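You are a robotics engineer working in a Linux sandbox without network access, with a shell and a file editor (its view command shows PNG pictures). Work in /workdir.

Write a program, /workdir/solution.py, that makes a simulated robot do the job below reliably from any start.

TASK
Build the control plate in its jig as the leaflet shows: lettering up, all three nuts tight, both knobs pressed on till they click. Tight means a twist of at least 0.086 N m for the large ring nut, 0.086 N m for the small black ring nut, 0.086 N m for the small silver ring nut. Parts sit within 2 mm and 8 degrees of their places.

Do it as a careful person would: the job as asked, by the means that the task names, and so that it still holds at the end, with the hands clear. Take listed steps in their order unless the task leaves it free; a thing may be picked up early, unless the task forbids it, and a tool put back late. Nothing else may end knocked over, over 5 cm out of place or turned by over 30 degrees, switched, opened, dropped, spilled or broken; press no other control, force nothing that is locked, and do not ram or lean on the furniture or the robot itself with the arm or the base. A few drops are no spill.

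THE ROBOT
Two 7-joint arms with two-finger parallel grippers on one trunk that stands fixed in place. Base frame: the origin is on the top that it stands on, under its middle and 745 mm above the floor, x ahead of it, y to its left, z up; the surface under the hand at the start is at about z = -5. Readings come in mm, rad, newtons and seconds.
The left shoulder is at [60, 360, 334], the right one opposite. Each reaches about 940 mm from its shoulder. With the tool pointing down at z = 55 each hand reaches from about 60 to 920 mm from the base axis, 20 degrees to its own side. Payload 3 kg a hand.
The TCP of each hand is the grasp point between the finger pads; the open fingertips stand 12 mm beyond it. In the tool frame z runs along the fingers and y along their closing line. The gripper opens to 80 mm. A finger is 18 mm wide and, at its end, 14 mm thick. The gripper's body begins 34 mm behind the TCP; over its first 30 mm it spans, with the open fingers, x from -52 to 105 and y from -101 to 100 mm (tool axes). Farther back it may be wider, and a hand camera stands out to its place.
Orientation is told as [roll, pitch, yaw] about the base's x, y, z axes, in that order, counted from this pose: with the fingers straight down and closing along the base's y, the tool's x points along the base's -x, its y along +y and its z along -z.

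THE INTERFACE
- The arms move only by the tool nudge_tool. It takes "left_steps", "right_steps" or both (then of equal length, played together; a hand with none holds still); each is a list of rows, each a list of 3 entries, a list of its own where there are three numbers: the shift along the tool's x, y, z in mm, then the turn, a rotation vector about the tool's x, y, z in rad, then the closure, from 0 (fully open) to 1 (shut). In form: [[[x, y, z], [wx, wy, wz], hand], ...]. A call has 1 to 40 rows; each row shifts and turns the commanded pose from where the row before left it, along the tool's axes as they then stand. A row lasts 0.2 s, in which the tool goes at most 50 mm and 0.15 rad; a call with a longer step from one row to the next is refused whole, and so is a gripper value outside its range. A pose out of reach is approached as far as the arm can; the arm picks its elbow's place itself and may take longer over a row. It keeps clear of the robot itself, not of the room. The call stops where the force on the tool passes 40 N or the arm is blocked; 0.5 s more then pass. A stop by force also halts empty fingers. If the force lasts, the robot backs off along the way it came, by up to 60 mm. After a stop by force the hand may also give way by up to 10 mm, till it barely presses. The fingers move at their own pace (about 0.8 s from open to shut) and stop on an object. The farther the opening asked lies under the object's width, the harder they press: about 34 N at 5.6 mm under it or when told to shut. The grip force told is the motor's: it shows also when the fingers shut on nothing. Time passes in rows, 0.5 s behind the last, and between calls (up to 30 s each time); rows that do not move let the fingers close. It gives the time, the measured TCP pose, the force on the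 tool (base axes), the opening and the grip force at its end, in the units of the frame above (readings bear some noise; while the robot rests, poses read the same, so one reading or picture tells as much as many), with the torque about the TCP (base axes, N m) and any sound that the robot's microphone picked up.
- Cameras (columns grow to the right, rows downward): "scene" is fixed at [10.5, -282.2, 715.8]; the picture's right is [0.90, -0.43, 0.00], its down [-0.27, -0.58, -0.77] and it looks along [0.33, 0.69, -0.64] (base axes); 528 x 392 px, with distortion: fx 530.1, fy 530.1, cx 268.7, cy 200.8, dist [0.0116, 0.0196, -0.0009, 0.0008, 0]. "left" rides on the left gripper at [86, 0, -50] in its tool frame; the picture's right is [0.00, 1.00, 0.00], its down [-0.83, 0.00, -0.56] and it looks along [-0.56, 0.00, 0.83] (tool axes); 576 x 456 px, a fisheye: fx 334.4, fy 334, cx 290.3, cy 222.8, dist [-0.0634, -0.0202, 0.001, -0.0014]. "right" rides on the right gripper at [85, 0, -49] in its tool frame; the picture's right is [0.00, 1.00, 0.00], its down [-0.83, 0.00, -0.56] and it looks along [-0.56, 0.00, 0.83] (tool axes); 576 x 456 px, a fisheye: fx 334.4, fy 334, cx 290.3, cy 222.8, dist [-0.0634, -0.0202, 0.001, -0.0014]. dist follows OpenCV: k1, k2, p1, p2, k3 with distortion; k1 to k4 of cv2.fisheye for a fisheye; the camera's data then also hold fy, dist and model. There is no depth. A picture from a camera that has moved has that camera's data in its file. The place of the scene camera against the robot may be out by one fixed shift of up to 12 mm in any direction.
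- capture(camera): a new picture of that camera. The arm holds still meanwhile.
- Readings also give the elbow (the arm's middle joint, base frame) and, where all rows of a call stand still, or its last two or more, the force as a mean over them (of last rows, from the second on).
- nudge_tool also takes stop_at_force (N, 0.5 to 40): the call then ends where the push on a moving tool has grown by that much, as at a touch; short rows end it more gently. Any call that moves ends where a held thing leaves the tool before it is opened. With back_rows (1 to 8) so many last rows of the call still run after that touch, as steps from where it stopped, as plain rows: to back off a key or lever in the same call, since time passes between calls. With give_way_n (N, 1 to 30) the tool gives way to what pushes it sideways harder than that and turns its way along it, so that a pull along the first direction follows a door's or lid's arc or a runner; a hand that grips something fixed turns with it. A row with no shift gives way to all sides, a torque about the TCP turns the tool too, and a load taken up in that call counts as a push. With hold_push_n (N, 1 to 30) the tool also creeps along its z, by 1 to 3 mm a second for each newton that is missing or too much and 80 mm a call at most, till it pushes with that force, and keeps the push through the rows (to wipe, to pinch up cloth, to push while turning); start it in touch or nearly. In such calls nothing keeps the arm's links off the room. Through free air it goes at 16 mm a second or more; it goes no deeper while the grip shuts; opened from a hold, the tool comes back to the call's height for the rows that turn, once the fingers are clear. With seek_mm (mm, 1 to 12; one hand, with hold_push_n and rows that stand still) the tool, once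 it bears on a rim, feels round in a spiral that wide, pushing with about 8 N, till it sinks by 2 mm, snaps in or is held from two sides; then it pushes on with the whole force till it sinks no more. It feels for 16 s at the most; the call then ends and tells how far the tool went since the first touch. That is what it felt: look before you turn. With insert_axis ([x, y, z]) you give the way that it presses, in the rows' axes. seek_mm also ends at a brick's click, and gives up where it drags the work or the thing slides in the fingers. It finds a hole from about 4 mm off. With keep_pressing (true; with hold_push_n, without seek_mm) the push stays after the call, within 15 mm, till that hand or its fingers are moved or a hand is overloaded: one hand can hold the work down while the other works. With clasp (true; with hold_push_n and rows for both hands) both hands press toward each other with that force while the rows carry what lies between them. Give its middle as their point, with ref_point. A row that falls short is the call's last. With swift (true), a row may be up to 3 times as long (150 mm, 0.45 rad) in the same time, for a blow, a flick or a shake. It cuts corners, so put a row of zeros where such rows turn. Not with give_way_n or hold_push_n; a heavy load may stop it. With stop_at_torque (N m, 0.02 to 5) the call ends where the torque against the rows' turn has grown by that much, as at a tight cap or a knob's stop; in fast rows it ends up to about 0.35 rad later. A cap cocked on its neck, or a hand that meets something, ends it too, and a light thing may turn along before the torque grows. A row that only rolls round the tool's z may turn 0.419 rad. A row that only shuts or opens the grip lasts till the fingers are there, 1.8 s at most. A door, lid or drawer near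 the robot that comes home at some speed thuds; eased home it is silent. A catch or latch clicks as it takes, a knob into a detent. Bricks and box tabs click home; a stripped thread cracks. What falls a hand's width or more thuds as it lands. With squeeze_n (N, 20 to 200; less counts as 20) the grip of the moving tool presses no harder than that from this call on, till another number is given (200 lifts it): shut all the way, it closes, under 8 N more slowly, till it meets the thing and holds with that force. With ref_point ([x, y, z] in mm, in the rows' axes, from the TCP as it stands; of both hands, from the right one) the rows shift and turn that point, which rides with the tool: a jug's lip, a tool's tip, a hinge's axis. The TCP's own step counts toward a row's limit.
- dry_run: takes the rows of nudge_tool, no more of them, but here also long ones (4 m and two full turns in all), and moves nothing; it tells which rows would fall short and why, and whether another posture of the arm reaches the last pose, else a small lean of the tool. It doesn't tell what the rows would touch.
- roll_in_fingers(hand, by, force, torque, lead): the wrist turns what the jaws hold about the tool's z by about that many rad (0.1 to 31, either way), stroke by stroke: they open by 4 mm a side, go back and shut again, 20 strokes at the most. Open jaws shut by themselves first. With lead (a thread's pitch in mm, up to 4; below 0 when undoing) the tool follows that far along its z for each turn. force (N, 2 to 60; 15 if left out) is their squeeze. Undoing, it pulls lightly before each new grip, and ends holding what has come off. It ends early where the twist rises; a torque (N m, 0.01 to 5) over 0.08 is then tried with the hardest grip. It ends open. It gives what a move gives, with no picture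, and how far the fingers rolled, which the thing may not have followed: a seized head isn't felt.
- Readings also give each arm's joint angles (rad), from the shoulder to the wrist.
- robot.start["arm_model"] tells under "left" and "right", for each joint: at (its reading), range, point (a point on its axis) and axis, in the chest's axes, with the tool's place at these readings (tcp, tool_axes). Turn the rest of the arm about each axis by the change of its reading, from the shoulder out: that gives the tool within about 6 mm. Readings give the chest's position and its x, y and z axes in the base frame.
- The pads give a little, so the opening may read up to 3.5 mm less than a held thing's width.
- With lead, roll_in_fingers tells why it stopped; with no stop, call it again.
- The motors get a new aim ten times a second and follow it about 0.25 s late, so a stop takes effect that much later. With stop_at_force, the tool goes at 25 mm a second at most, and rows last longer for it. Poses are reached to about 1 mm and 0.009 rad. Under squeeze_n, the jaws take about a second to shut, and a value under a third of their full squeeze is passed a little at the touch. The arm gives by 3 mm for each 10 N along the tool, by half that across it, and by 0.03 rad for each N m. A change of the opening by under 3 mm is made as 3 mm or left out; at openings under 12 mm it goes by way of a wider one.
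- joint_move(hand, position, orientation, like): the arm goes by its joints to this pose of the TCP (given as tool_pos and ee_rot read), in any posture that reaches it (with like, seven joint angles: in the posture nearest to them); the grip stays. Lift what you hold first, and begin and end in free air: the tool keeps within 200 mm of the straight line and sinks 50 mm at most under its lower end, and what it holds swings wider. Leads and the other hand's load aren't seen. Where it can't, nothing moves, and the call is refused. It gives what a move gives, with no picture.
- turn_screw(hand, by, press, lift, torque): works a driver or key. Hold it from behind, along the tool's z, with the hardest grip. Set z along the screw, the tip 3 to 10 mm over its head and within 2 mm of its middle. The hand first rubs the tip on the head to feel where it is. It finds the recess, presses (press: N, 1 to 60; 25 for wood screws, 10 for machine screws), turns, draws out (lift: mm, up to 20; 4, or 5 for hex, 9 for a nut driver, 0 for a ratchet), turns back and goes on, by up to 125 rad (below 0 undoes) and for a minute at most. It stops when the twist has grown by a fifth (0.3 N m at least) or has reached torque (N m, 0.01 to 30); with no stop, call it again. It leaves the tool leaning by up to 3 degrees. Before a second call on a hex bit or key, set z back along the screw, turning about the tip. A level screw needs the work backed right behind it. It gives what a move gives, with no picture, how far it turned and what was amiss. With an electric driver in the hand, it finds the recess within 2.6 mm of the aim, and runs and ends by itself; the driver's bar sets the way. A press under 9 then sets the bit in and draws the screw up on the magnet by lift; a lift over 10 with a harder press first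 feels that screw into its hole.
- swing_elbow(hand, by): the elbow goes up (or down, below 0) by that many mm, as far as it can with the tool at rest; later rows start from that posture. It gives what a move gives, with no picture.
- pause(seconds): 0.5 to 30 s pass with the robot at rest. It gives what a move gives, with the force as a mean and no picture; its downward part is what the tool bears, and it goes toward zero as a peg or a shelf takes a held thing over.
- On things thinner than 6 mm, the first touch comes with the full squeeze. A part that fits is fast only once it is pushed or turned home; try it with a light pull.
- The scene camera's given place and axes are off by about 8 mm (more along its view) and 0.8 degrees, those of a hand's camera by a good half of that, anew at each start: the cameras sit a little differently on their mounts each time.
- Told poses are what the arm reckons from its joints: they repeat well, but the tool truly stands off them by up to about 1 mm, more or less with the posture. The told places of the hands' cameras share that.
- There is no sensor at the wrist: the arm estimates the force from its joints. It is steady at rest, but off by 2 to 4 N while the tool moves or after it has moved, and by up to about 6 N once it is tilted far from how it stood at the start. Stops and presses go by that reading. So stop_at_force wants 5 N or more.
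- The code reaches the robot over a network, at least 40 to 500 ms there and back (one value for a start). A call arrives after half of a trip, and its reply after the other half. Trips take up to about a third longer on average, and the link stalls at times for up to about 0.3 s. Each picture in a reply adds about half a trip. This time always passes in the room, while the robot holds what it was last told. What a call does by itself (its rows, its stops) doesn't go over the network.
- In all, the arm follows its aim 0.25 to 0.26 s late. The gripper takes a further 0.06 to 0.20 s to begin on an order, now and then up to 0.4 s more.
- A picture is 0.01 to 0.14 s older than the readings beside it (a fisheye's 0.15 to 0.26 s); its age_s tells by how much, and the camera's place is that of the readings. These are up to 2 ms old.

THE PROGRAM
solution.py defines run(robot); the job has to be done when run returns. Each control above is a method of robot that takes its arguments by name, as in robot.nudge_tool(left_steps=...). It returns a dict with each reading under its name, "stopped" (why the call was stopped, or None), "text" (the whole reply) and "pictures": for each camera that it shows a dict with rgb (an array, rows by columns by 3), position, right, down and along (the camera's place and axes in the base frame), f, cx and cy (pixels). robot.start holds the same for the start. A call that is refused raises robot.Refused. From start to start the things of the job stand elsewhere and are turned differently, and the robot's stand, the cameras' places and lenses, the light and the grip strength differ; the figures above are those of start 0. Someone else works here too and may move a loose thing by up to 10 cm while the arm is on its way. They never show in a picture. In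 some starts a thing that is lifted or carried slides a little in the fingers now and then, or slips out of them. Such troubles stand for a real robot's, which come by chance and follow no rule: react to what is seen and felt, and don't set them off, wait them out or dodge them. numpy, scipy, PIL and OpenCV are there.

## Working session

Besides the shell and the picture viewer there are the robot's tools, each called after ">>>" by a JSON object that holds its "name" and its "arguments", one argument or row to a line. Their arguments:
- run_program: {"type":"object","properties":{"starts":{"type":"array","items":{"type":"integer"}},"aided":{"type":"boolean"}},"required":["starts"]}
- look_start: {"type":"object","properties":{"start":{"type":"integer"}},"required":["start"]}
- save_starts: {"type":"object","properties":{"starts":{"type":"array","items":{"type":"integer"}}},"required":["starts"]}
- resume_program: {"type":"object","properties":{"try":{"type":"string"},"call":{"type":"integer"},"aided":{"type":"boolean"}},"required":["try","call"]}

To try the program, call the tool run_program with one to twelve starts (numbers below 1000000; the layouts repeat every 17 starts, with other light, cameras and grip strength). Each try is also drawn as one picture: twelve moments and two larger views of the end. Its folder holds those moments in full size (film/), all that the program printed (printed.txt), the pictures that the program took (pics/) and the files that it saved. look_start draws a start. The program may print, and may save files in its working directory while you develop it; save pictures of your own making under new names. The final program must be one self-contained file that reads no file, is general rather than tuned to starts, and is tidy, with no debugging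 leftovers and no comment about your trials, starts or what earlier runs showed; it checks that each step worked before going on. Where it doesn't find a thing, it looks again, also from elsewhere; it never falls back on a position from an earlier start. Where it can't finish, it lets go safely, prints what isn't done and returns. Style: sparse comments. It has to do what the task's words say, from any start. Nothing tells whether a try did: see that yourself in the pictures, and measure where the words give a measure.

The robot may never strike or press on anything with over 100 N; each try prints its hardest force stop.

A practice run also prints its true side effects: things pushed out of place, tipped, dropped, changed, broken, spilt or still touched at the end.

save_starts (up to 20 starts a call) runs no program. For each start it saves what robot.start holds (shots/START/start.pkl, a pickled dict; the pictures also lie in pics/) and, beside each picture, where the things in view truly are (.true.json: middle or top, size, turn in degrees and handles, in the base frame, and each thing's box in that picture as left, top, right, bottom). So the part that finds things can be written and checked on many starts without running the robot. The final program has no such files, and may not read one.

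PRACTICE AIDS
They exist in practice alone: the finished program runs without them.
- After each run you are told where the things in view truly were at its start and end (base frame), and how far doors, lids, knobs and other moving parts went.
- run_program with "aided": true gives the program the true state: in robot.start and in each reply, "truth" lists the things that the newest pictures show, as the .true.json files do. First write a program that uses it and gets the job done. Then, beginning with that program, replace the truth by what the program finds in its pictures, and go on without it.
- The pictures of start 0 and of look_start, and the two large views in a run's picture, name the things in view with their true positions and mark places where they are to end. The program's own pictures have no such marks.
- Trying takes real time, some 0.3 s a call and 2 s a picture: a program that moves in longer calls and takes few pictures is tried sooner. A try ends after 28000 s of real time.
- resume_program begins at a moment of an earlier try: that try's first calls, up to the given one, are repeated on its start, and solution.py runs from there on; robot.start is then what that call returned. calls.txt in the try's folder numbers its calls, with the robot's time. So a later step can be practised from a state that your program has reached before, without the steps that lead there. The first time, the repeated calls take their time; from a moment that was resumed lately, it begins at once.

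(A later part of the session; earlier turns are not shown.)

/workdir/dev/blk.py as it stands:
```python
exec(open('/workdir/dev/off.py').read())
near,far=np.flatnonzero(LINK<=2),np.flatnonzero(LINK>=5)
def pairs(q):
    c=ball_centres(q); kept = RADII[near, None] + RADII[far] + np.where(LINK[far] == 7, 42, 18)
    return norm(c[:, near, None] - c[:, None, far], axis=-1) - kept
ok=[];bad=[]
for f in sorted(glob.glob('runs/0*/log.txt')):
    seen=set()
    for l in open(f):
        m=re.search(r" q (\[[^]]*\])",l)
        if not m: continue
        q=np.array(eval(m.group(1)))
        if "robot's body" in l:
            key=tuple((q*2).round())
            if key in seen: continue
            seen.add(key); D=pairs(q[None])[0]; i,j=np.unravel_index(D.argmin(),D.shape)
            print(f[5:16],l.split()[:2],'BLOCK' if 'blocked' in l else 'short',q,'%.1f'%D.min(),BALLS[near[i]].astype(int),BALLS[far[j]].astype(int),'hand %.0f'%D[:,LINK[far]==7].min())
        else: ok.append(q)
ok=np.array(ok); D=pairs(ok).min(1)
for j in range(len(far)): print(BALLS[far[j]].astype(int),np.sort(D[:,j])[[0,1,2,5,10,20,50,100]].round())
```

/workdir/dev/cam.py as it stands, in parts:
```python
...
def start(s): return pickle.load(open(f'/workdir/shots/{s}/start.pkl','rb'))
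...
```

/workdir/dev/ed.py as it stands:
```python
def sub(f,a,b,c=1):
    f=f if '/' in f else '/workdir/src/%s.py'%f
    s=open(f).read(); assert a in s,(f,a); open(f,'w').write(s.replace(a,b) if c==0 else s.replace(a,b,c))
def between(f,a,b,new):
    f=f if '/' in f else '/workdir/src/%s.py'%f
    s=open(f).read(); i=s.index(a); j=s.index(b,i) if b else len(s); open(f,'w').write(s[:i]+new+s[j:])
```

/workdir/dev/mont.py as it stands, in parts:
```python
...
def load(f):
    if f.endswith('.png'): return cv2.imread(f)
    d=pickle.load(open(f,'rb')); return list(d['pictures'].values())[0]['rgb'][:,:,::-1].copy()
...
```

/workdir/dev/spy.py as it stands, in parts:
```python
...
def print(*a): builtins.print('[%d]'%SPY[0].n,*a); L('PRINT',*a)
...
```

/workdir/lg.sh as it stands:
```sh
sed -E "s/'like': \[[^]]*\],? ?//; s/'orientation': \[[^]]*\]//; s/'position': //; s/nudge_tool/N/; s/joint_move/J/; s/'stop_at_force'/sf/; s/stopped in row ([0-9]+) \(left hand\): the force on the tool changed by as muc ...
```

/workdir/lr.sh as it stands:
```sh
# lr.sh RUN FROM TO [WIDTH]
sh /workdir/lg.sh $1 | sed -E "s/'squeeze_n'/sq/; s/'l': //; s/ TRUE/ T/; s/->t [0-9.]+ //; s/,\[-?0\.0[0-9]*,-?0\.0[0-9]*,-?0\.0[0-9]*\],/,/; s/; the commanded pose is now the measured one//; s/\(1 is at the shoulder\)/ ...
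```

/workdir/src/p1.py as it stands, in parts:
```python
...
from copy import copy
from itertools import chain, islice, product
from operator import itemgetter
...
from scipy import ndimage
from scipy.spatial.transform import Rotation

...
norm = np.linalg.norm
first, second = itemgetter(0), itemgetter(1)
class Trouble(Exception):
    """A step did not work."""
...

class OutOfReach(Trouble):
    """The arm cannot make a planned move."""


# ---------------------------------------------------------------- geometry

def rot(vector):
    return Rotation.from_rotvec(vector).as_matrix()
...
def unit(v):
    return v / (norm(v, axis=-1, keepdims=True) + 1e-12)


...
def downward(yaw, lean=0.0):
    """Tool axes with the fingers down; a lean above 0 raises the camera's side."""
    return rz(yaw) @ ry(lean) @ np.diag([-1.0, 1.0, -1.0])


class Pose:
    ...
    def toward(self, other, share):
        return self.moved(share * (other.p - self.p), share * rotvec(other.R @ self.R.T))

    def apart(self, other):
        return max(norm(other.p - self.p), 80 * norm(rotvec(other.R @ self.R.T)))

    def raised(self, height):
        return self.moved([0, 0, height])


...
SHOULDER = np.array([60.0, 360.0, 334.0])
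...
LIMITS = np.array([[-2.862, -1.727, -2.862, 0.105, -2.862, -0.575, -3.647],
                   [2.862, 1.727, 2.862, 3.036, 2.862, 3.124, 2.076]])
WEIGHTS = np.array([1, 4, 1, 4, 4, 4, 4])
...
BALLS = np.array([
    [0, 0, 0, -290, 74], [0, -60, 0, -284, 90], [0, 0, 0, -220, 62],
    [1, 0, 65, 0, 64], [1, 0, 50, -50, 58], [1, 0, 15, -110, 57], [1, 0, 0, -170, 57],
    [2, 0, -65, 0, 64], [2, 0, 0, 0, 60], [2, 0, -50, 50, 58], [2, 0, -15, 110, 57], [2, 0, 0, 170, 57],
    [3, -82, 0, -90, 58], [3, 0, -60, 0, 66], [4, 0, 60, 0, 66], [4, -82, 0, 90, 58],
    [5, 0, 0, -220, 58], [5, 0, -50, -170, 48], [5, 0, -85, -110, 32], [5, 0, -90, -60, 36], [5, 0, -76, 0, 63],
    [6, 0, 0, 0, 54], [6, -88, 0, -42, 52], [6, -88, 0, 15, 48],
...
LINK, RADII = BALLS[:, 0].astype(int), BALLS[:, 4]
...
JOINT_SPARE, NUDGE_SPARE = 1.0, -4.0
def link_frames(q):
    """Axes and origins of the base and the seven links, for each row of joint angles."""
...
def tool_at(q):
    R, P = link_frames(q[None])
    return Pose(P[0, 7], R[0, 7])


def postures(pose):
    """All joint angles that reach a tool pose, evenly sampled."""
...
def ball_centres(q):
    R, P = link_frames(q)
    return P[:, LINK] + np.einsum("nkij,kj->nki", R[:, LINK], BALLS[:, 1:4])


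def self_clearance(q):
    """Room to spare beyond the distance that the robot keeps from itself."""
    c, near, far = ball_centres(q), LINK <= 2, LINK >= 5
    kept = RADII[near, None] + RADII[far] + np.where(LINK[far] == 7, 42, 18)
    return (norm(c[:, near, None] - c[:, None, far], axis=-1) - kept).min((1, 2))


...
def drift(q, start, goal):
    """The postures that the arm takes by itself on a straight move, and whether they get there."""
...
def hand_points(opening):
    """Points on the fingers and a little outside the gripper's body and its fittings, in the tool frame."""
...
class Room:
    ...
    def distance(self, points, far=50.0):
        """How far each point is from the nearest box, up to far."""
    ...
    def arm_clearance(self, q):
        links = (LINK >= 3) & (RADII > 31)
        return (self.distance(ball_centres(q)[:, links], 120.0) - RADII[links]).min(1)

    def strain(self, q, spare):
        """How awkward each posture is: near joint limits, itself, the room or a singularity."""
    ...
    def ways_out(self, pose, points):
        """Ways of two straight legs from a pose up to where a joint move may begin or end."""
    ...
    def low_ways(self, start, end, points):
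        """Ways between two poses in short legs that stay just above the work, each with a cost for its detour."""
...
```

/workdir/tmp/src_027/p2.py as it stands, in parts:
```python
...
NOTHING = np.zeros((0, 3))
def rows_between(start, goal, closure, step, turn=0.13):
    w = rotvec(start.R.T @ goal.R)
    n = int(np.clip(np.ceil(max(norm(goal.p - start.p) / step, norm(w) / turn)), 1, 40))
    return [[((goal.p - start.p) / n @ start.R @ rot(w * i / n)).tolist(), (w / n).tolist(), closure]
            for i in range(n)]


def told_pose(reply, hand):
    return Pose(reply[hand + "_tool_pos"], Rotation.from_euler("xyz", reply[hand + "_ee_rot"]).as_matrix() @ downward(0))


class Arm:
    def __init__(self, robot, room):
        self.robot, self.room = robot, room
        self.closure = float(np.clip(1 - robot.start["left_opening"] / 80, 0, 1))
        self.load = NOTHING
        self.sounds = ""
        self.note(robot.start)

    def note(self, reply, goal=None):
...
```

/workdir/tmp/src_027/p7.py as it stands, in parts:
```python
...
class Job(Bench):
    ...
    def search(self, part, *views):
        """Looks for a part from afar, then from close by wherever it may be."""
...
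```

```bash
cd /workdir && cat > dev/dry.py <<'E'
exec(open('/workdir/dev/blk.py').read().split('ok=[]')[0])
out=pickle.load(open('/workdir/runs/028_start0/dry.pkl','rb'))
BD=[];FREE_=[]
for q,Ps,m,n,t in out:
    P0,S,A,C=[Pose(*x) for x in Ps]
    q=drift(q[None],P0,S)[0][-1]; q=drift(q,S,A)[0][-1]
    if 'every row' in t: FREE_.append(drift(q,A,C)[0][-1][0]); continue
    rows=[int(x) for x in re.search(r"row ([0-9, ]+) \(",t).group(1).split(',')]
    if rows[0]<=m+1 or "robot's body" not in t: continue
    B=A.toward(C,(rows[0]-m-0.5)/n); BD.append(drift(q,A,B)[0][-1][0])
BD=np.array(BD);FREE_=np.array(FREE_)
if __name__=='__main__':
    print(len(BD),len(FREE_))
    from collections import defaultdict
    for Q in (BD,FREE_):
        G=defaultdict(list)
        for D in pairs(Q):
            i,j=np.unravel_index(D.argmin(),D.shape); G[(tuple(BALLS[far[j]].astype(int).tolist()),tuple(BALLS[near[i]].astype(int).tolist()))].append(D.min())
        for k in sorted(G): print(k,len(G[k]),np.percentile(G[k],[0,25,50,75,100]).round())
        print()
E
python3 dev/dry.py
```

```text
372 130
((5, 0, -90, -60, 36), (1, 0, 65, 0, 64)) 46 [-41. -24. -17. -11.  13.]
((5, 0, -76, 0, 63), (1, 0, 0, -170, 57)) 1 [-23. -23. -23. -23. -23.]
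((5, 0, -76, 0, 63), (1, 0, 15, -110, 57)) 3 [-24. -22. -19. -19. -19.]
((5, 0, -76, 0, 63), (1, 0, 50, -50, 58)) 7 [-34. -26. -21. -10.  -8.]
((5, 0, -76, 0, 63), (1, 0, 65, 0, 64)) 1 [-4. -4. -4. -4. -4.]
((6, -88, 0, -42, 52), (1, 0, 15, -110, 57)) 2 [-22. -22. -22. -22. -21.]
((6, -88, 0, -42, 52), (1, 0, 50, -50, 58)) 4 [-41. -38. -32. -24. -15.]
((6, -88, 0, -42, 52), (1, 0, 65, 0, 64)) 74 [-33. -15.  -8.  -6.   2.]
((6, -88, 0, -42, 52), (2, 0, -65, 0, 64)) 4 [-30. -25. -22. -19. -12.]
((7, -34, 0, -56, 22), (0, 0, 0, -290, 74)) 6 [-18. -17. -15.  -8.  -4.]
((7, -34, 0, -56, 22), (0, 0, 0, -220, 62)) 7 [-12.  -6.  -5.  -4.  -4.]
((7, 0, -72, -90, 31), (0, 0, 0, -290, 74)) 3 [-15. -14. -12. -11. -10.]
((7, 0, -72, -90, 31), (1, 0, 15, -110, 57)) 5 [-23. -14. -12.  -7.  -6.]
((7, 0, -72, -90, 31), (1, 0, 50, -50, 58)) 2 [-20. -18. -17. -15. -14.]
((7, 0, -72, -60, 31), (0, 0, 0, -290, 74)) 12 [-21. -12.  -9.  -7.  -5.]
((7, 0, -72, -60, 31), (0, 0, 0, -220, 62)) 6 [-20. -12.  -8.  -5.   0.]
((7, 0, 0, -130, 47), (1, 0, 50, -50, 58)) 7 [-17. -11.  -8.  -6.  -3.]
((7, 0, 0, -130, 47), (1, 0, 65, 0, 64)) 5 [-21. -14. -14. -12. -11.]
((7, 0, 58, -125, 32), (1, 0, 50, -50, 58)) 71 [-33. -26. -18. -15.  -3.]
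((7, 0, 58, -125, 32), (1, 0, 65, 0, 64)) 1 [-13. -13. -13. -13. -13.]
((7, 0, 72, -90, 31), (0, 0, 0, -290, 74)) 1 [-16. -16. -16. -16. -16.]
((7, 0, 72, -90, 31), (0, 0, 0, -220, 62)) 9 [-14.  -9.  -4.  -3.   3.]
((7, 0, 72, -60, 31), (0, 0, 0, -290, 74)) 33 [-20. -12.  -9.  -6.  -3.]
((7, 0, 72, -60, 31), (0, 0, 0, -220, 62)) 33 [-15.  -7.  -4.  -2.   0.]
((7, 0, 72, -60, 31), (1, 0, 0, -170, 57)) 1 [-3. -3. -3. -3. -3.]
((7, 91, 0, -60, 21), (0, 0, 0, -290, 74)) 5 [-13. -13. -13. -11.  -6.]
((7, 91, 0, -60, 21), (0, 0, 0, -220, 62)) 11 [-10.  -6.  -4.  -3.  -1.]
((7, 91, 0, -60, 21), (1, 0, 0, -170, 57)) 1 [-18. -18. -18. -18. -18.]
((7, 91, 0, -60, 21), (1, 0, 15, -110, 57)) 10 [-21. -19. -17. -12.  -5.]
((7, 91, 0, -60, 21), (1, 0, 50, -50, 58)) 1 [-19. -19. -19. -19. -19.]

((5, 0, -90, -60, 36), (1, 0, 65, 0, 64)) 24 [-67. -41. -39. -34. -20.]
((5, 0, -90, -60, 36), (2, 0, -65, 0, 64)) 1 [-1. -1. -1. -1. -1.]
((5, 0, -76, 0, 63), (1, 0, 15, -110, 57)) 1 [-22. -22. -22. -22. -22.]
((5, 0, -76, 0, 63), (1, 0, 50, -50, 58)) 26 [-61. -54. -52. -50.  -2.]
((6, -88, 0, -42, 52), (1, 0, 50, -50, 58)) 3 [-57. -51. -46. -45. -44.]
((6, -88, 0, -42, 52), (1, 0, 65, 0, 64)) 14 [-69. -47. -35. -24.  -3.]
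((6, -88, 0, -42, 52), (2, 0, -65, 0, 64)) 2 [-68. -64. -60. -56. -53.]
((7, 0, -72, -90, 31), (1, 0, 15, -110, 57)) 3 [-36. -33. -30. -30. -29.]
((7, 0, -72, -60, 31), (0, 0, 0, -290, 74)) 5 [-43. -40. -39. -37.   2.]
((7, 0, -72, -60, 31), (0, 0, 0, -220, 62)) 4 [-43. -41. -38. -27.   0.]
((7, 0, 0, -130, 47), (1, 0, 50, -50, 58)) 1 [-36. -36. -36. -36. -36.]
((7, 0, 58, -125, 32), (1, 0, 15, -110, 57)) 1 [-38. -38. -38. -38. -38.]
((7, 0, 58, -125, 32), (1, 0, 50, -50, 58)) 11 [-42. -38. -34. -33. -24.]
((7, 0, 58, -125, 32), (2, 0, -65, 0, 64)) 1 [-26. -26. -26. -26. -26.]
((7, 0, 72, -90, 31), (0, 0, 0, -290, 74)) 1 [-42. -42. -42. -42. -42.]
((7, 0, 72, -90, 31), (0, 0, 0, -220, 62)) 3 [-39. -39. -39. -38. -38.]
((7, 0, 72, -60, 31), (0, 0, 0, -290, 74)) 8 [-68. -41. -39. -24.   5.]
((7, 0, 72, -60, 31), (0, 0, 0, -220, 62)) 12 [-43. -40. -39. -38. -35.]
((7, 91, 0, -60, 21), (0, 0, 0, -220, 62)) 4 [-43. -39. -37. -34. -26.]
((7, 91, 0, -60, 21), (1, 0, 0, -170, 57)) 3 [-41. -38. -36. -35. -35.]
((7, 91, 0, -60, 21), (1, 0, 15, -110, 57)) 2 [-40. -39. -38. -37. -36.]
```

```bash
cd /workdir && python3 - <<'E'
import pickle,re,collections
out=pickle.load(open('/workdir/runs/028_start0/dry.pkl','rb'))
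C=collections.Counter(re.sub(r"(-?[0-9.]+,? ?)+","N ",o[-1]) for o in out)
for k,v in C.most_common(): print(v,k)
print([o[-1] for o in out if 'every row' in o[-1] and len(o[-1])>30][:4])
E
```

```text
227 left hand would fall short: row N (row N : the arm would meet the robot's body; short by N mm and N rad; no clear posture reaches the last pose from here; it does with the tool turned by [N ] rad about the base axes)
130 every row is in reach
84 left hand would fall short: row N (row N : the arm would meet the robot's body; short by N mm and N rad; no clear posture reaches the last pose from here)
67 left hand would fall short: row N (row N : the arm would meet the robot's body; short by N mm and N rad; another posture of the arm reaches the last pose)
1 left hand would fall short: row N (row N : joint N at its end (N is at the shoulder); short by N mm and N rad; another posture of the arm reaches the last pose)
1 left hand would fall short: row N (row N : joint N at its end (N is at the shoulder); short by N mm and N rad; no clear posture reaches the last pose from here; it does with the tool turned by [N ] rad about the base axes)
[]
```

```bash
cd /workdir && sh lr.sh 023_start5 326 329 330; sh lr.sh 023_start5 344 346 330; sh lg.sh 023_start5 | grep -E "PLAN plate|PRINT|BUILT"; sh lg.sh 027_start22 | grep -E "PLAN plate|PRINT|BUILT"; sh lr.sh 027_start22 288 312 200
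```

```text
326 N {sf: 15,(12,[36.2,25.3,-13.0],1.0)} p [270.3,357.3,94.0] [0.002,-0.354,1.688] F [0.9,0.0,-2.1] T 0.02 w 35.5 24.0 q [0.83,0.24,-0.32,2.73,2.63,-0.44,-0.46] stops so far: 1
328 N {sf: 15,(11,[31.3,25.3,-11.4],1.0)} p [252.2,325.7,93.7] [0.0,-0.352,1.696] F [1.2,-1.2,-2.1] T 0.07 w 35.5 23.3 q [0.89,0.24,-0.26,2.74,2.7,-0.46,-0.39] out of reach,approached as far as the arm can: row 11 (row 11: the arm would meet the robot's body; short by 4.0 mm and 0.0 rad) stops so far: 1
329 dry {(1,[6.6,3.1,5.2],1.0)} would fall short: row 1 (row 1: the arm would meet the robot's body; short by 9.0 mm and 0.0 rad; another posture of the arm reaches the last pose)
344 N {sf: 6,(31,[12.5,0.1,34.0],1.0)} p [249.9,319.5,60.4] [0.002,-0.353,1.697] F [0.6,-0.8,0.4] T -0.01 w 35.5 22.9 q [0.62,0.35,0.12,2.75,2.43,-0.42,-0.01] stops so far: 1 TOUCH 24
345 N {'hold_push_n': 8,'seek_mm': 2,'insert_axis': [0.346,-0.002,0.938],(3,[0,0,0],[0,0,0],1.0)} p [250.9,320.3,51.2] [0.004,-0.379,1.707] F [1.2,-0.4,-0.4] T -0.11 w 35.5 22.9 q [0.64,0.4,0.1,2.73,2.4,-0.42,0.04] out of reach,approached as far as the arm can: row 3 (row 3: the arm would meet the robot's body; short by 0.0 mm a
   ## put plate [-1.1,0.6,1.1,-0.4,1.5,0.7]
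346 N {sq: 200,(2,[0,0,0],[0,0,0],0.39)} p [250.9,320.3,51.1] [0.004,-0.379,1.707] F [1.0,-0.8,-1.6] T -0.13 w 48.6 0.1 q [0.64,0.4,0.1,2.73,2.4,-0.42,0.04] stops so far: 1
   ## BUILT toggle switch TRUE [236.0,433.0,45.0] y-82.0 t0 [19.0,71.0]
   ## PRINT Trying again: a straight move is out of reach.
   ## BUILT blue pot TRUE [239.0,381.0,41.0] y-83.0 t0 [19.0,63.0]
   ## PRINT Trying again: the arm was stopped or lost its load.
   ## PRINT Trying again: the green pot is not where it was.
   ## PRINT Trying again: the grip on the green pot is not as planned.
   ## PRINT Trying again: the grip on the green pot is not as planned.
   ## BUILT green pot TRUE [245.0,330.0,41.0] y-83.0 t0 [19.0,63.0]
   ## PLAN plate cost 9.3 w 35.8 [60.  0.  8.] (275 525 24 y97 l-20) (250 321 52 y97 l-20) True [ 0.  0. 35.]
   ## BUILT plate TRUE [243.0,382.0,45.0] y-83.0 t0 [44.0,46.0]
   ## PRINT Trying again: the large nut does not get tight.
   ## PRINT Stopped: a straight move was stopped. Not fitted: large nut,black nut,silver nut,black knob,cream knob.
   ## PRINT real 962 s
   ## BUILT toggle switch TRUE [236.0,433.0,46.0] y-82.0 t0 [20.0,72.0]
   ## PRINT Trying again: a straight move is out of reach.
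   ## BUILT blue pot TRUE [239.0,381.0,42.0] y-83.0 t0 [20.0,64.0]
   ## BUILT green pot TRUE [245.0,329.0,42.0] y-83.0 t0 [20.0,64.0]
   ## PLAN plate cost 9.3 w 35.8 [60.  0.  8.] (276 524 25 y97 l-20) (250 321 52 y97 l-20) True [ 0.  0. 35.] tilt 0
   ## PRINT Trying again: a straight move is out of reach.
   ## PLAN plate cost 9.4 w 35.8 [60.  0.  8.] (276 524 24 y-83 l20) (250 321 52 y-83 l20) True [ 0.  0. 35.] tilt 0
   ## BUILT plate TRUE [242.0,381.0,46.0] y-83.0 t0 [45.0,47.0]
   ## PRINT Trying again: a straight move was stopped.
   ## PRINT Trying again: a straight move was stopped.
   ## PRINT Trying again: a straight move was stopped.
   ## PRINT Trying again: a straight move was stopped.
   ## PRINT Trying again: a straight move was stopped.
   ## PRINT Trying again: a straight move was stopped.
   ## PRINT Trying again: a straight move was stopped.
   ## PRINT Trying again: a straight move was stopped.
   ## PRINT Trying again: a straight move was stopped.
   ## PRINT Trying again: a straight move was stopped.
   ## PRINT Trying again: a straight move was stopped.
   ## PRINT Trying again: a straight move was stopped.
   ## PRINT Trying again: a straight move was stopped.
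   ## PRINT Trying again: a straight move was stopped.
   ## PRINT Stopped: the large nut could not be fitted. Not fitted: large nut,black nut,silver nut,black knob,cream knob.
   ## PRINT real 866 s
288 J {[276.794,517.395,103.699],} p [276.4,517.1,103.7] [0.001,0.352,-1.443] F [1.1,0.0,-1.2] T 0.2 w 48.6 0.1 q [1.0,0.54,-1.56,2.75,-2.4,-0.31,0.48]
290 N {sf: 15,(16,[-20.6,0.1,56.8],0.39)} p [277.0,517.6,43.1] [0.001,0.352,-1.443] F [2.8,0.6,0.4] T 0.4 w 48.6 0.0 q [0.53,0.44,-1.08,2.75,-2.27,-0.07,0.35]
   ## seen plate c291 0.87 [269.  583.4  17. ] yaw -82.8 tilt 0.1 T [268.0,584.0,18.0] y-83.0 t0 [17.0,19.0]
293 N {sf: 7,(16,[-0.4,0.5,18.9],0.39)} p [276.0,523.5,25.0] [0.001,0.352,-1.443] F [4.0,-1.1,1.5] T 0.22 w 48.6 0.1 q [0.3,0.43,-0.86,2.73,-2.3,0.01,0.36]
294 N {sq: 25,(2,[0,0,0],[0,0,0],1.0)} p [276.0,523.5,25.0] [0.0,0.352,-1.443] F [4.0,-1.2,1.7] T 0.22 w 35.7 22.3 q [0.3,0.43,-0.86,2.73,-2.3,0.01,0.36]
296 N {sf: 15,(4,[4.8,0.0,-13.1],1.0)} p [276.3,523.7,39.3] [0.001,0.351,-1.443] F [3.3,-1.4,-3.0] T 0.14 w 35.7 23.1 q [0.44,0.42,-1.02,2.74,-2.27,-0.04,0.32]
298 N {sf: 15,(6,[7.2,0.0,-19.7],1.0)} p [276.2,523.1,60.4] [0.001,0.351,-1.445] F [1.7,-0.2,-2.6] T 0.25 w 35.7 22.1 q [0.67,0.45,-1.24,2.76,-2.28,-0.14,0.34]
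300 N {sf: 15,(12,[-37.6,14.5,-21.1],1.0)} p [295.8,484.3,67.5] [0.001,0.351,-1.443] F [1.4,-0.7,-2.3] T 0.34 w 35.7 22.7 q [0.93,0.57,-1.33,2.74,-2.21,-0.27,0.45]
302 N {sf: 15,(11,[-41.3,0.3,-15.0],1.0)} p [301.3,439.9,68.2] [0.0,0.351,-1.443] F [2.1,-1.8,-0.7] T 0.17 w 35.7 22.3 q [1.12,0.65,-1.34,2.74,-2.21,-0.35,0.65]
304 N {sf: 15,(13,[-28.5,-15.5,-39.8],1.0)} p [290.5,397.4,96.1] [0.0,0.351,-1.443] F [2.7,0.6,-4.8] T 0.36 w 35.7 22.7 q [1.44,0.72,-1.49,2.76,-2.29,-0.5,0.87]
306 N {sf: 15,(12,[-36.1,-25.0,-12.8],1.0)} p [270.8,356.4,95.8] [0.001,0.351,-1.445] F [2.8,-0.3,-1.7] T 0.28 w 35.7 22.9 q [1.62,0.72,-1.48,2.79,-2.33,-0.53,1.07]
308 N {sf: 15,(11,[-30.9,-25.5,-11.0],1.0)} p [249.7,320.8,96.1] [-0.004,0.351,-1.452] F [2.4,-0.1,-2.8] T 0.14 w 35.7 22.7 q [1.79,0.72,-1.46,2.8,-2.35,-0.57,1.25]
310 N {sf: 15,(3,[-2.8,-0.1,7.7],1.0)} p [249.7,320.4,87.6] [-0.004,0.351,-1.452] F [1.4,-1.2,-2.9] T 0.34 w 35.7 22.6 q [1.75,0.71,-1.42,2.8,-2.33,-0.55,1.24]
   ## in hand plate [-0.0,0.0,-0.4,0.1,-0.1,-0.2] [(0.81),(0.81),(0.81),(0.38)] T [242.0,381.0,80.0] y-83.0 t0 [79.0,82.0]
   ## jig [-0.0,-0.0,0.1,-0.0,0.0,-0.1] 0.97
```

```bash
cd /workdir && sed -i 's|B=A.toward(C,(rows\[0\]-m-0.5)/n)|sh=float(re.search(r"short by ([0-9.]+)",t).group(1)); B=A.toward(C,(rows[0]-m-sh/3)/n)|' dev/dry.py && cat > tmp/t7.py <<'E'
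exec(open('/workdir/dev/dry.py').read().split("if __name__")[0])
D=pairs(BD); keep=D[:,:,LINK[far]==5].min((1,2))>0
Q=np.vstack([BD[keep],[[0.89,0.24,-0.26,2.74,2.7,-0.46,-0.39],[0.64,0.4,0.1,2.73,2.4,-0.42,0.04]]]); print(len(Q))
R,P=link_frames(Q); D=pairs(Q)
rows=[]
for q,r,p,d in zip(Q,R,P,D):
    i,j=np.unravel_index(d.argmin(),d.shape)
    if abs(BALLS[far[j]][2])==72 and BALLS[near[i]][3]<-150:
        c=ball_centres(q[None])[0][far[j]]; u=unit((SHOULDER-c)*[1,1,0]); 
        rows.append([BALLS[far[j]][2],c[2],*(u@r[7]),np.degrees(np.arctan2(-u[1],-u[0])),norm((SHOULDER-c)[:2])-31-35,d.min()])
rows=np.array(sorted(rows)); np.set_printoptions(precision=1); print(rows[::2])
E
python3 tmp/t7.py
```

```text
306
[[-72.   67.8  -0.1  -1.   -0.3  51.9  64.9 -14. ]
 [-72.   85.4  -0.1  -1.   -0.1   9.3  69.4  -5.4]
 [-72.   86.5  -0.1  -1.   -0.2  48.8  63.5 -10.7]
 [-72.   92.1  -0.1  -1.   -0.1  19.5  66.9  -5.6]
 [-72.   94.4  -0.4  -0.9  -0.  -25.5  67.1  -4.7]
 [-72.   95.2  -0.2  -1.   -0.  -30.5  68.   -3.5]
 [-72.   97.9  -0.8  -0.6  -0.   42.7  55.9 -13.7]
 [-72.  101.5  -1.   -0.2  -0.  -21.6  58.3 -10.1]
 [-72.  103.3  -1.   -0.2  -0.   39.7  50.1 -18.4]
 [-72.  109.6  -0.8  -0.5   0.    4.7  60.9  -8. ]
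 [ 72.   59.8  -0.1   1.   -0.2   2.6  63.6 -16.5]
 [ 72.   71.3  -0.2   0.9  -0.3 -46.2  63.8 -14.3]
 [ 72.   80.8   0.5   0.9  -0.    6.6  66.9  -9.1]
 [ 72.   82.6   0.7   0.7  -0.   11.9  66.8  -8.7]
 [ 72.   83.7   0.9   0.4  -0.  -22.8  70.5  -4.9]
 [ 72.   85.    0.    1.   -0.  -38.2  66.5  -8.2]
 [ 72.   85.1  -0.    1.    0.   40.3  56.3 -18. ]
 [ 72.   88.7   0.4   0.9   0.  -14.   70.4  -3.5]
 [ 72.   89.1   0.6   0.8  -0.   33.5  63.3 -10.1]
 [ 72.   91.2  -0.1   1.   -0.  -32.   68.1  -4.9]
 [ 72.   92.6   0.8   0.6   0.1  14.8  62.2  -9.9]
 [ 72.   93.7  -0.3   1.   -0.   -8.6  67.4  -4.7]
 [ 72.   94.7  -0.4   0.9  -0.  -51.8  70.7  -1.2]
 [ 72.   96.1  -0.1   1.    0.1 -39.1  67.7  -3.6]
 [ 72.   97.1   0.1   1.    0.  -24.9  67.9  -3. ]
 [ 72.   98.4   0.2   1.   -0.1 -31.5  69.1  -1.4]
 [ 72.  101.1   0.8   0.5   0.    4.   67.1  -2.2]
 [ 72.  103.2   0.9   0.5   0.  -28.8  67.5  -1.1]
 [ 72.  105.7   0.7   0.7   0.    2.7  67.6  -1.2]
 [ 72.  106.8  -1.    0.2   0.    7.6  64.8  -4. ]
 [ 72.  107.1   0.6   0.8  -0.3  12.6  69.6   0.7]
 [ 72.  107.6  -0.2   0.9  -0.3 -47.4  64.2  -4.6]
 [ 72.  108.8  -0.2   1.   -0.  -35.9  68.4  -0.5]
 [ 72.  110.   -0.    1.    0.   19.3  59.5  -9.4]
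 [ 72.  111.8   0.7   0.8   0.   29.1  63.1  -5.8]
 [ 72.  113.8  -1.    0.1   0.   -7.7  65.3  -3.7]
 [ 72.  115.3   0.1   1.   -0.  -21.5  67.1  -1.8]
 [ 72.  117.8   0.7   0.7   0.   35.5  61.8  -7.2]
 [ 72.  120.2   0.3   1.    0.    6.7  65.6  -3.3]
 [ 72.  123.2   0.8   0.6  -0.2  -8.2  74.3   5.6]
 [ 72.  127.5   0.2   1.   -0.1 -13.3  64.7  -3.6]
 [ 72.  130.8   0.9   0.3   0.1  58.5  61.5  -6.4]
 [ 72.  132.5   0.5   0.9  -0.2  46.3  57.5 -10.1]
 [ 72.  133.1   0.9   0.5  -0.1  25.8  67.2  -0.4]
 [ 72.  135.2   0.2   1.   -0.1 -34.9  67.4   0. ]
 [ 72.  136.2   0.1   1.   -0.  -44.3  66.   -1.1]
 [ 72.  137.4   0.2   1.    0.  -19.9  68.3   1.3]
 [ 72.  149.2  -0.5   0.8   0.2 -26.7  70.3   5.7]]
```

```bash
cd /workdir && python3 - <<'E'
exec(open('dev/ed.py').read())
sub('p1','from scipy.spatial.transform','from scipy.sparse.csgraph import dijkstra\nfrom scipy.spatial.transform')
sub('p1','from itertools','from functools import lru_cache\nfrom itertools')
sub('p1','[0, 0, 0, -290, 74], [0, -60, 0, -284, 90], [0, 0, 0, -220, 62],','[0, 0, 0, -290, 70], [0, -60, 0, -284, 90], [0, 0, 0, -240, 69], [0, 0, 0, -195, 69],')
sub('p1','[5, 0, -90, -60, 36]','[5, 0, -90, -60, 47]')
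between('p2','class Arm:',None,'''def hops(a, b):
    """The costs of the small changes of posture from each of a to each of b; infinite for large ones."""
    gap = (a[:, None] - b) ** 2 @ WEIGHTS
    return np.where(gap < 0.6, 2.5 * gap + 0.4, np.inf)


def swings(q):
    return hops(q, q) + np.where(self_clearance(q) < JOINT_SPARE, np.inf, 0)


def trail(before, node):
    """The nodes on a shortest way, without the first."""
    return trail(before, before[node]) + [node] if before[node] >= 0 else []


class Arm:
    def __init__(self, robot, room):
        self.robot, self.room = robot, room
        self.closure = float(np.clip(1 - robot.start["left_opening"] / 80, 0, 1))
        self.load, self.taken_at = NOTHING, None
        self.sounds = ""
        self.note(robot.start)

    def note(self, reply, goal=None):
        """Takes over the readings. Rows add to the commanded pose, so that is tracked as the aim."""
        slipped = len(self.load) and abs(reply["left_opening"] - self.opening) > 1.8
        self.pose = told_pose(reply, "left")
        self.q = np.array(reply["left_joint angles"])
        self.opening = reply["left_opening"]
        self.sounds += str(reply.get("heard") or "")
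        self.aim = self.pose
        if goal is not None and not reply["stopped"] and norm(goal.p - self.pose.p) < 2:
            self.aim = goal.toward(self.pose, 0.4)
        if slipped:
            raise Slipped("a part slipped in the fingers")
        return reply["stopped"] or ""

    @property
    def points(self):
        return np.vstack([hand_points(self.opening), self.load])

    def nudge(self, rows, goal=None, **options):
        return self.note(self.robot.nudge_tool(left_steps=rows, **options), goal)

    def still(self, count=1):
        return [[[0, 0, 0], [0, 0, 0], self.closure]] * count

    def jaws(self, opening, squeeze=200):
        self.closure = float(1 - opening / 80)
        self.nudge(self.still(2), self.aim, squeeze_n=squeeze)

    def joint_move(self, q, splits=3):
        goal = tool_at(q)
        try:
            reply = self.robot.joint_move(hand="left", position=goal.p.tolist(), like=q.tolist(),
                                          orientation=Rotation.from_matrix(goal.R @ downward(0)).as_euler("xyz").tolist())
        except self.robot.Refused:
            # With a load the robot refuses ways that tilt the tool much, but takes them in halves.
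            return splits > 0 and self.joint_move((self.q + q) / 2, splits - 1) and self.joint_move(q, splits - 1)
        stopped = self.note(reply, goal)
        if stopped and "robot's body" not in stopped:
            raise Trouble("the arm was stopped")
        return not stopped

    def margins(self, q):
        """For each posture, the room to spare at the robot itself, round the arm, round the hand and under it."""
        R, P = link_frames(q)
        points = self.points @ R[:, 7].transpose(0, 2, 1) + P[:, 7:]
        return np.stack([self_clearance(q), self.room.arm_clearance(q), self.room.distance(points, 30.0).min(1),
                         points[..., 2].min(1) - self.room.ceiling], 1)

    def outlook(self, poses):
        """The clear postures for the first pose, and what it costs to go on from each through the later poses."""
        q = postures(poses[0])
        cost = self.room.strain(q, NUDGE_SPARE) if len(q) else np.zeros(0)
        q, cost = q[cost < np.inf], cost[cost < np.inf]
        return q, cost + self.onward(q, poses)

    def onward(self, q, poses):
        if len(poses) < 2 or not len(q):
            return np.zeros(len(q))
        here, *poses = poses
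        if here.apart(poses[0]) > 35:
            poses.insert(0, here.toward(poses[0], 1 / (1 + here.apart(poses[0]) // 35)))
        later, cost = self.outlook(poses)
        if not len(later):
            return np.full(len(q), np.inf)
        cost = (dijkstra(swings(later)) + cost).min(1)
        path, arrived = drift(q, here, poses[0])
        return (hops(path[-1], later) + cost).min(1) + 5 * (~arrived | np.isinf(self.room.strain(path[-1], NUDGE_SPARE)))

    def prospect(self, poses):
        """The cost of going from here through the poses, and the postures to swing the elbow through first."""
        q, cost = self.outlook([self.aim, *poses])
        now = np.minimum(self.room.strain(self.q[None], NUDGE_SPARE), 20) + self.onward(self.q[None], [self.aim, *poses])
        q, cost = np.vstack([self.q, q]), np.r_[now, cost]
        swing, before = dijkstra(swings(q), indices=0, return_predecessors=True)
        return (swing + cost).min(), q[trail(before, (swing + cost).argmin())]

    def swivel(self, poses):
        """Swings the elbow, with the tool at rest, to suit the way ahead."""
        for q in self.prospect(poses)[1]:
            if not self.joint_move(q, 0):
                break

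    def suits(self, goal):
        """Whether the postures that the arm takes by itself get it straight to a pose."""
        path, arrived = drift(self.q[None], self.aim, goal)
        spare = self.margins(np.vstack(path))[:, :2]
        return (arrived[0] and (spare >= np.minimum([NUDGE_SPARE, 8], spare[0]) - 2).all() and "fall short" not in
                self.robot.dry_run(left_steps=rows_between(self.aim, goal, self.closure, 12))["text"])

    def straight(self, poses, step, force):
        """Goes to the first pose, by halves where the elbow has to be swung on the way; tells whether it touched."""
        goal = poses[0]
        if not self.suits(goal):
            self.swivel(poses)
            if not self.suits(goal):
                if self.aim.apart(goal) < 7:
                    raise OutOfReach("a straight move is out of reach")
                return self.straight([self.aim.toward(goal, 0.5), *poses], step, force) or self.straight(poses, step, force)
        stopped = self.nudge(rows_between(self.aim, goal, self.closure, step), goal, stop_at_force=force)
        if "blocked" in stopped or (not stopped and self.pose.apart(goal) > 3.2):
            raise OutOfReach("a straight move fell short")
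        return bool(stopped)

    def line(self, goal, tolerance=1.5, guard=12):
        """Goes straight through free air."""
        if self.aim.apart(goal) > tolerance and self.straight([goal], 4, guard):
            raise Trouble("a straight move was stopped")

    def feel(self, goal, force=7):
        """Creeps toward a pose; tells whether something was touched."""
        return self.straight([goal], 1.2, force)

    def follow(self, way, later=()):
        self.swivel([*way, *later])
        for i, pose in enumerate(way, 1):
            if self.aim.apart(pose) > 1.5:
                self.line(pose)
                self.swivel([*way[i:], *later])

    def route(self, goal, rng, direct):
        """Joint waypoints to a posture, in short, clear legs; empty if there are none."""
        ends = np.array([self.q, goal])
        need = np.minimum(self.margins(ends).min(0) - [1, 2, 1, 1], [6, 20, 18, 16])
        vias = self.q + rng.uniform(-0.2, 1.2, (500, 1)).clip(0, 1) * (goal - self.q)
        vias += rng.normal(size=vias.shape) * rng.uniform(0.05, 0.6, (500, 1)) * [1, .6, 1, .6, 1, .6, 1]
        lifts = [drift(end[None], tool_at(end), tool_at(end).raised(up))[0][-1] for end in ends for up in (30, 70)]
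        vias = np.clip(np.vstack([vias, *lifts]), LIMITS[0] + 0.03, LIMITS[1] - 0.03)
        q = np.vstack([ends, vias[(self.margins(vias) >= need + 3).all(1)]])
        legs = norm(q[:, None] - q, axis=-1) ** 1.5 + 1
        legs[0, 1] = 1 if direct else np.inf

        def steps(a, b, size):
            return np.linspace(q[a], q[b], 2 + int(np.abs(q[a] - q[b]).max() / size))[1:]

        @lru_cache(None)
        def clear(a, b):
            return all((self.margins(steps(a, b, size)) >= need).all() for size in (0.25, 0.04))

        for _ in range(150):
            way = [0] + trail(dijkstra(legs, indices=0, return_predecessors=True)[1], 1)
            barred = next((leg for leg in zip(way, way[1:]) if not clear(*leg)), None)
            if barred is None:
                return [stop for leg in zip(way, way[1:]) for stop in steps(*leg, 1.2)]
            legs[barred] = np.inf
        return []

    def travel(self, *poses):
        """Goes round all obstacles to the first pose, in a posture that suits the later ones too."""
        rng, tried = np.random.default_rng(0), []
        options, cost = self.outlook(poses)
        cost = cost / len(poses) + 0.07 * ((options - self.q) ** 2).sum(1)
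        cost[self_clearance(options) < JOINT_SPARE] = np.inf
        for q in options[np.argsort(cost)[:np.isfinite(cost).sum()]]:
            if any(np.abs(q - other).max() < 0.3 for other in tried) or len(tried) > 4:
                continue
            tried.append(q)
            for direct in (True, False):
                route = self.route(q, rng, direct)
                if not route:
                    break
                if all(self.joint_move(via) for via in route):
                    return True
        return False

    def leave(self):
        """Rises to the height of travel, as far as the arm can."""
        if (self.margins(self.q[None]) < [JOINT_SPARE, -np.inf, 13, 14]).any():
            up = [self.aim.raised(max(0, self.room.ceiling + 24 - self.aim(self.points)[:, 2].min()))]
            ways = islice(self.room.ways_out(self.aim, self.points), 12)
            with suppress(OutOfReach):
                self.follow(next((way for way in ways if self.prospect(way)[0] < np.inf), up))

    def visit(self, pose, *later, opening=None):
        """Comes down to a pose from above the work, in a posture that suits the later poses too."""
        self.leave()
        if opening is not None and abs(opening - self.opening) > 3:
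            self.jaws(opening)
        for knee, gate in islice(self.room.ways_out(pose, self.points), 0, 9, 4):
            if self.travel(gate, knee, pose, *later):
                return self.follow([knee, pose], later)
        raise OutOfReach("the arm finds no way to %s" % pose.p.round())

    def low_way(self, start, later, points):
        """The low way from a pose to the later ones that suits the arm best; empty if there is none."""
        def cost(poses):
            return self.prospect(poses)[0] if start is self.aim else self.outlook(poses)[1].min(initial=np.inf)
        options = ((detour + cost(way + later) / 8, way) for detour, way in self.room.low_ways(start, later[0], points))
        return min(islice((o for o in options if o[0] < np.inf), 5), key=first, default=(0, []))[1]

    def bring(self, pose, *later):
        """Goes low and slowly; goes over the top where that cannot be done."""
        way = self.low_way(self.aim, [pose, *later], self.points)
        with suppress(OutOfReach):
            if way:
                return self.follow(way + [pose], later)
        return self.visit(pose, *later)
''')
sub('p1','''class OutOfReach(Trouble):
    """The arm cannot make a planned move."""
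''','''class OutOfReach(Trouble):
    """The arm cannot make a planned move."""


class Slipped(Trouble):
    """A part is no longer held as it was taken."""
''')
E
```

```text
(no output)
```

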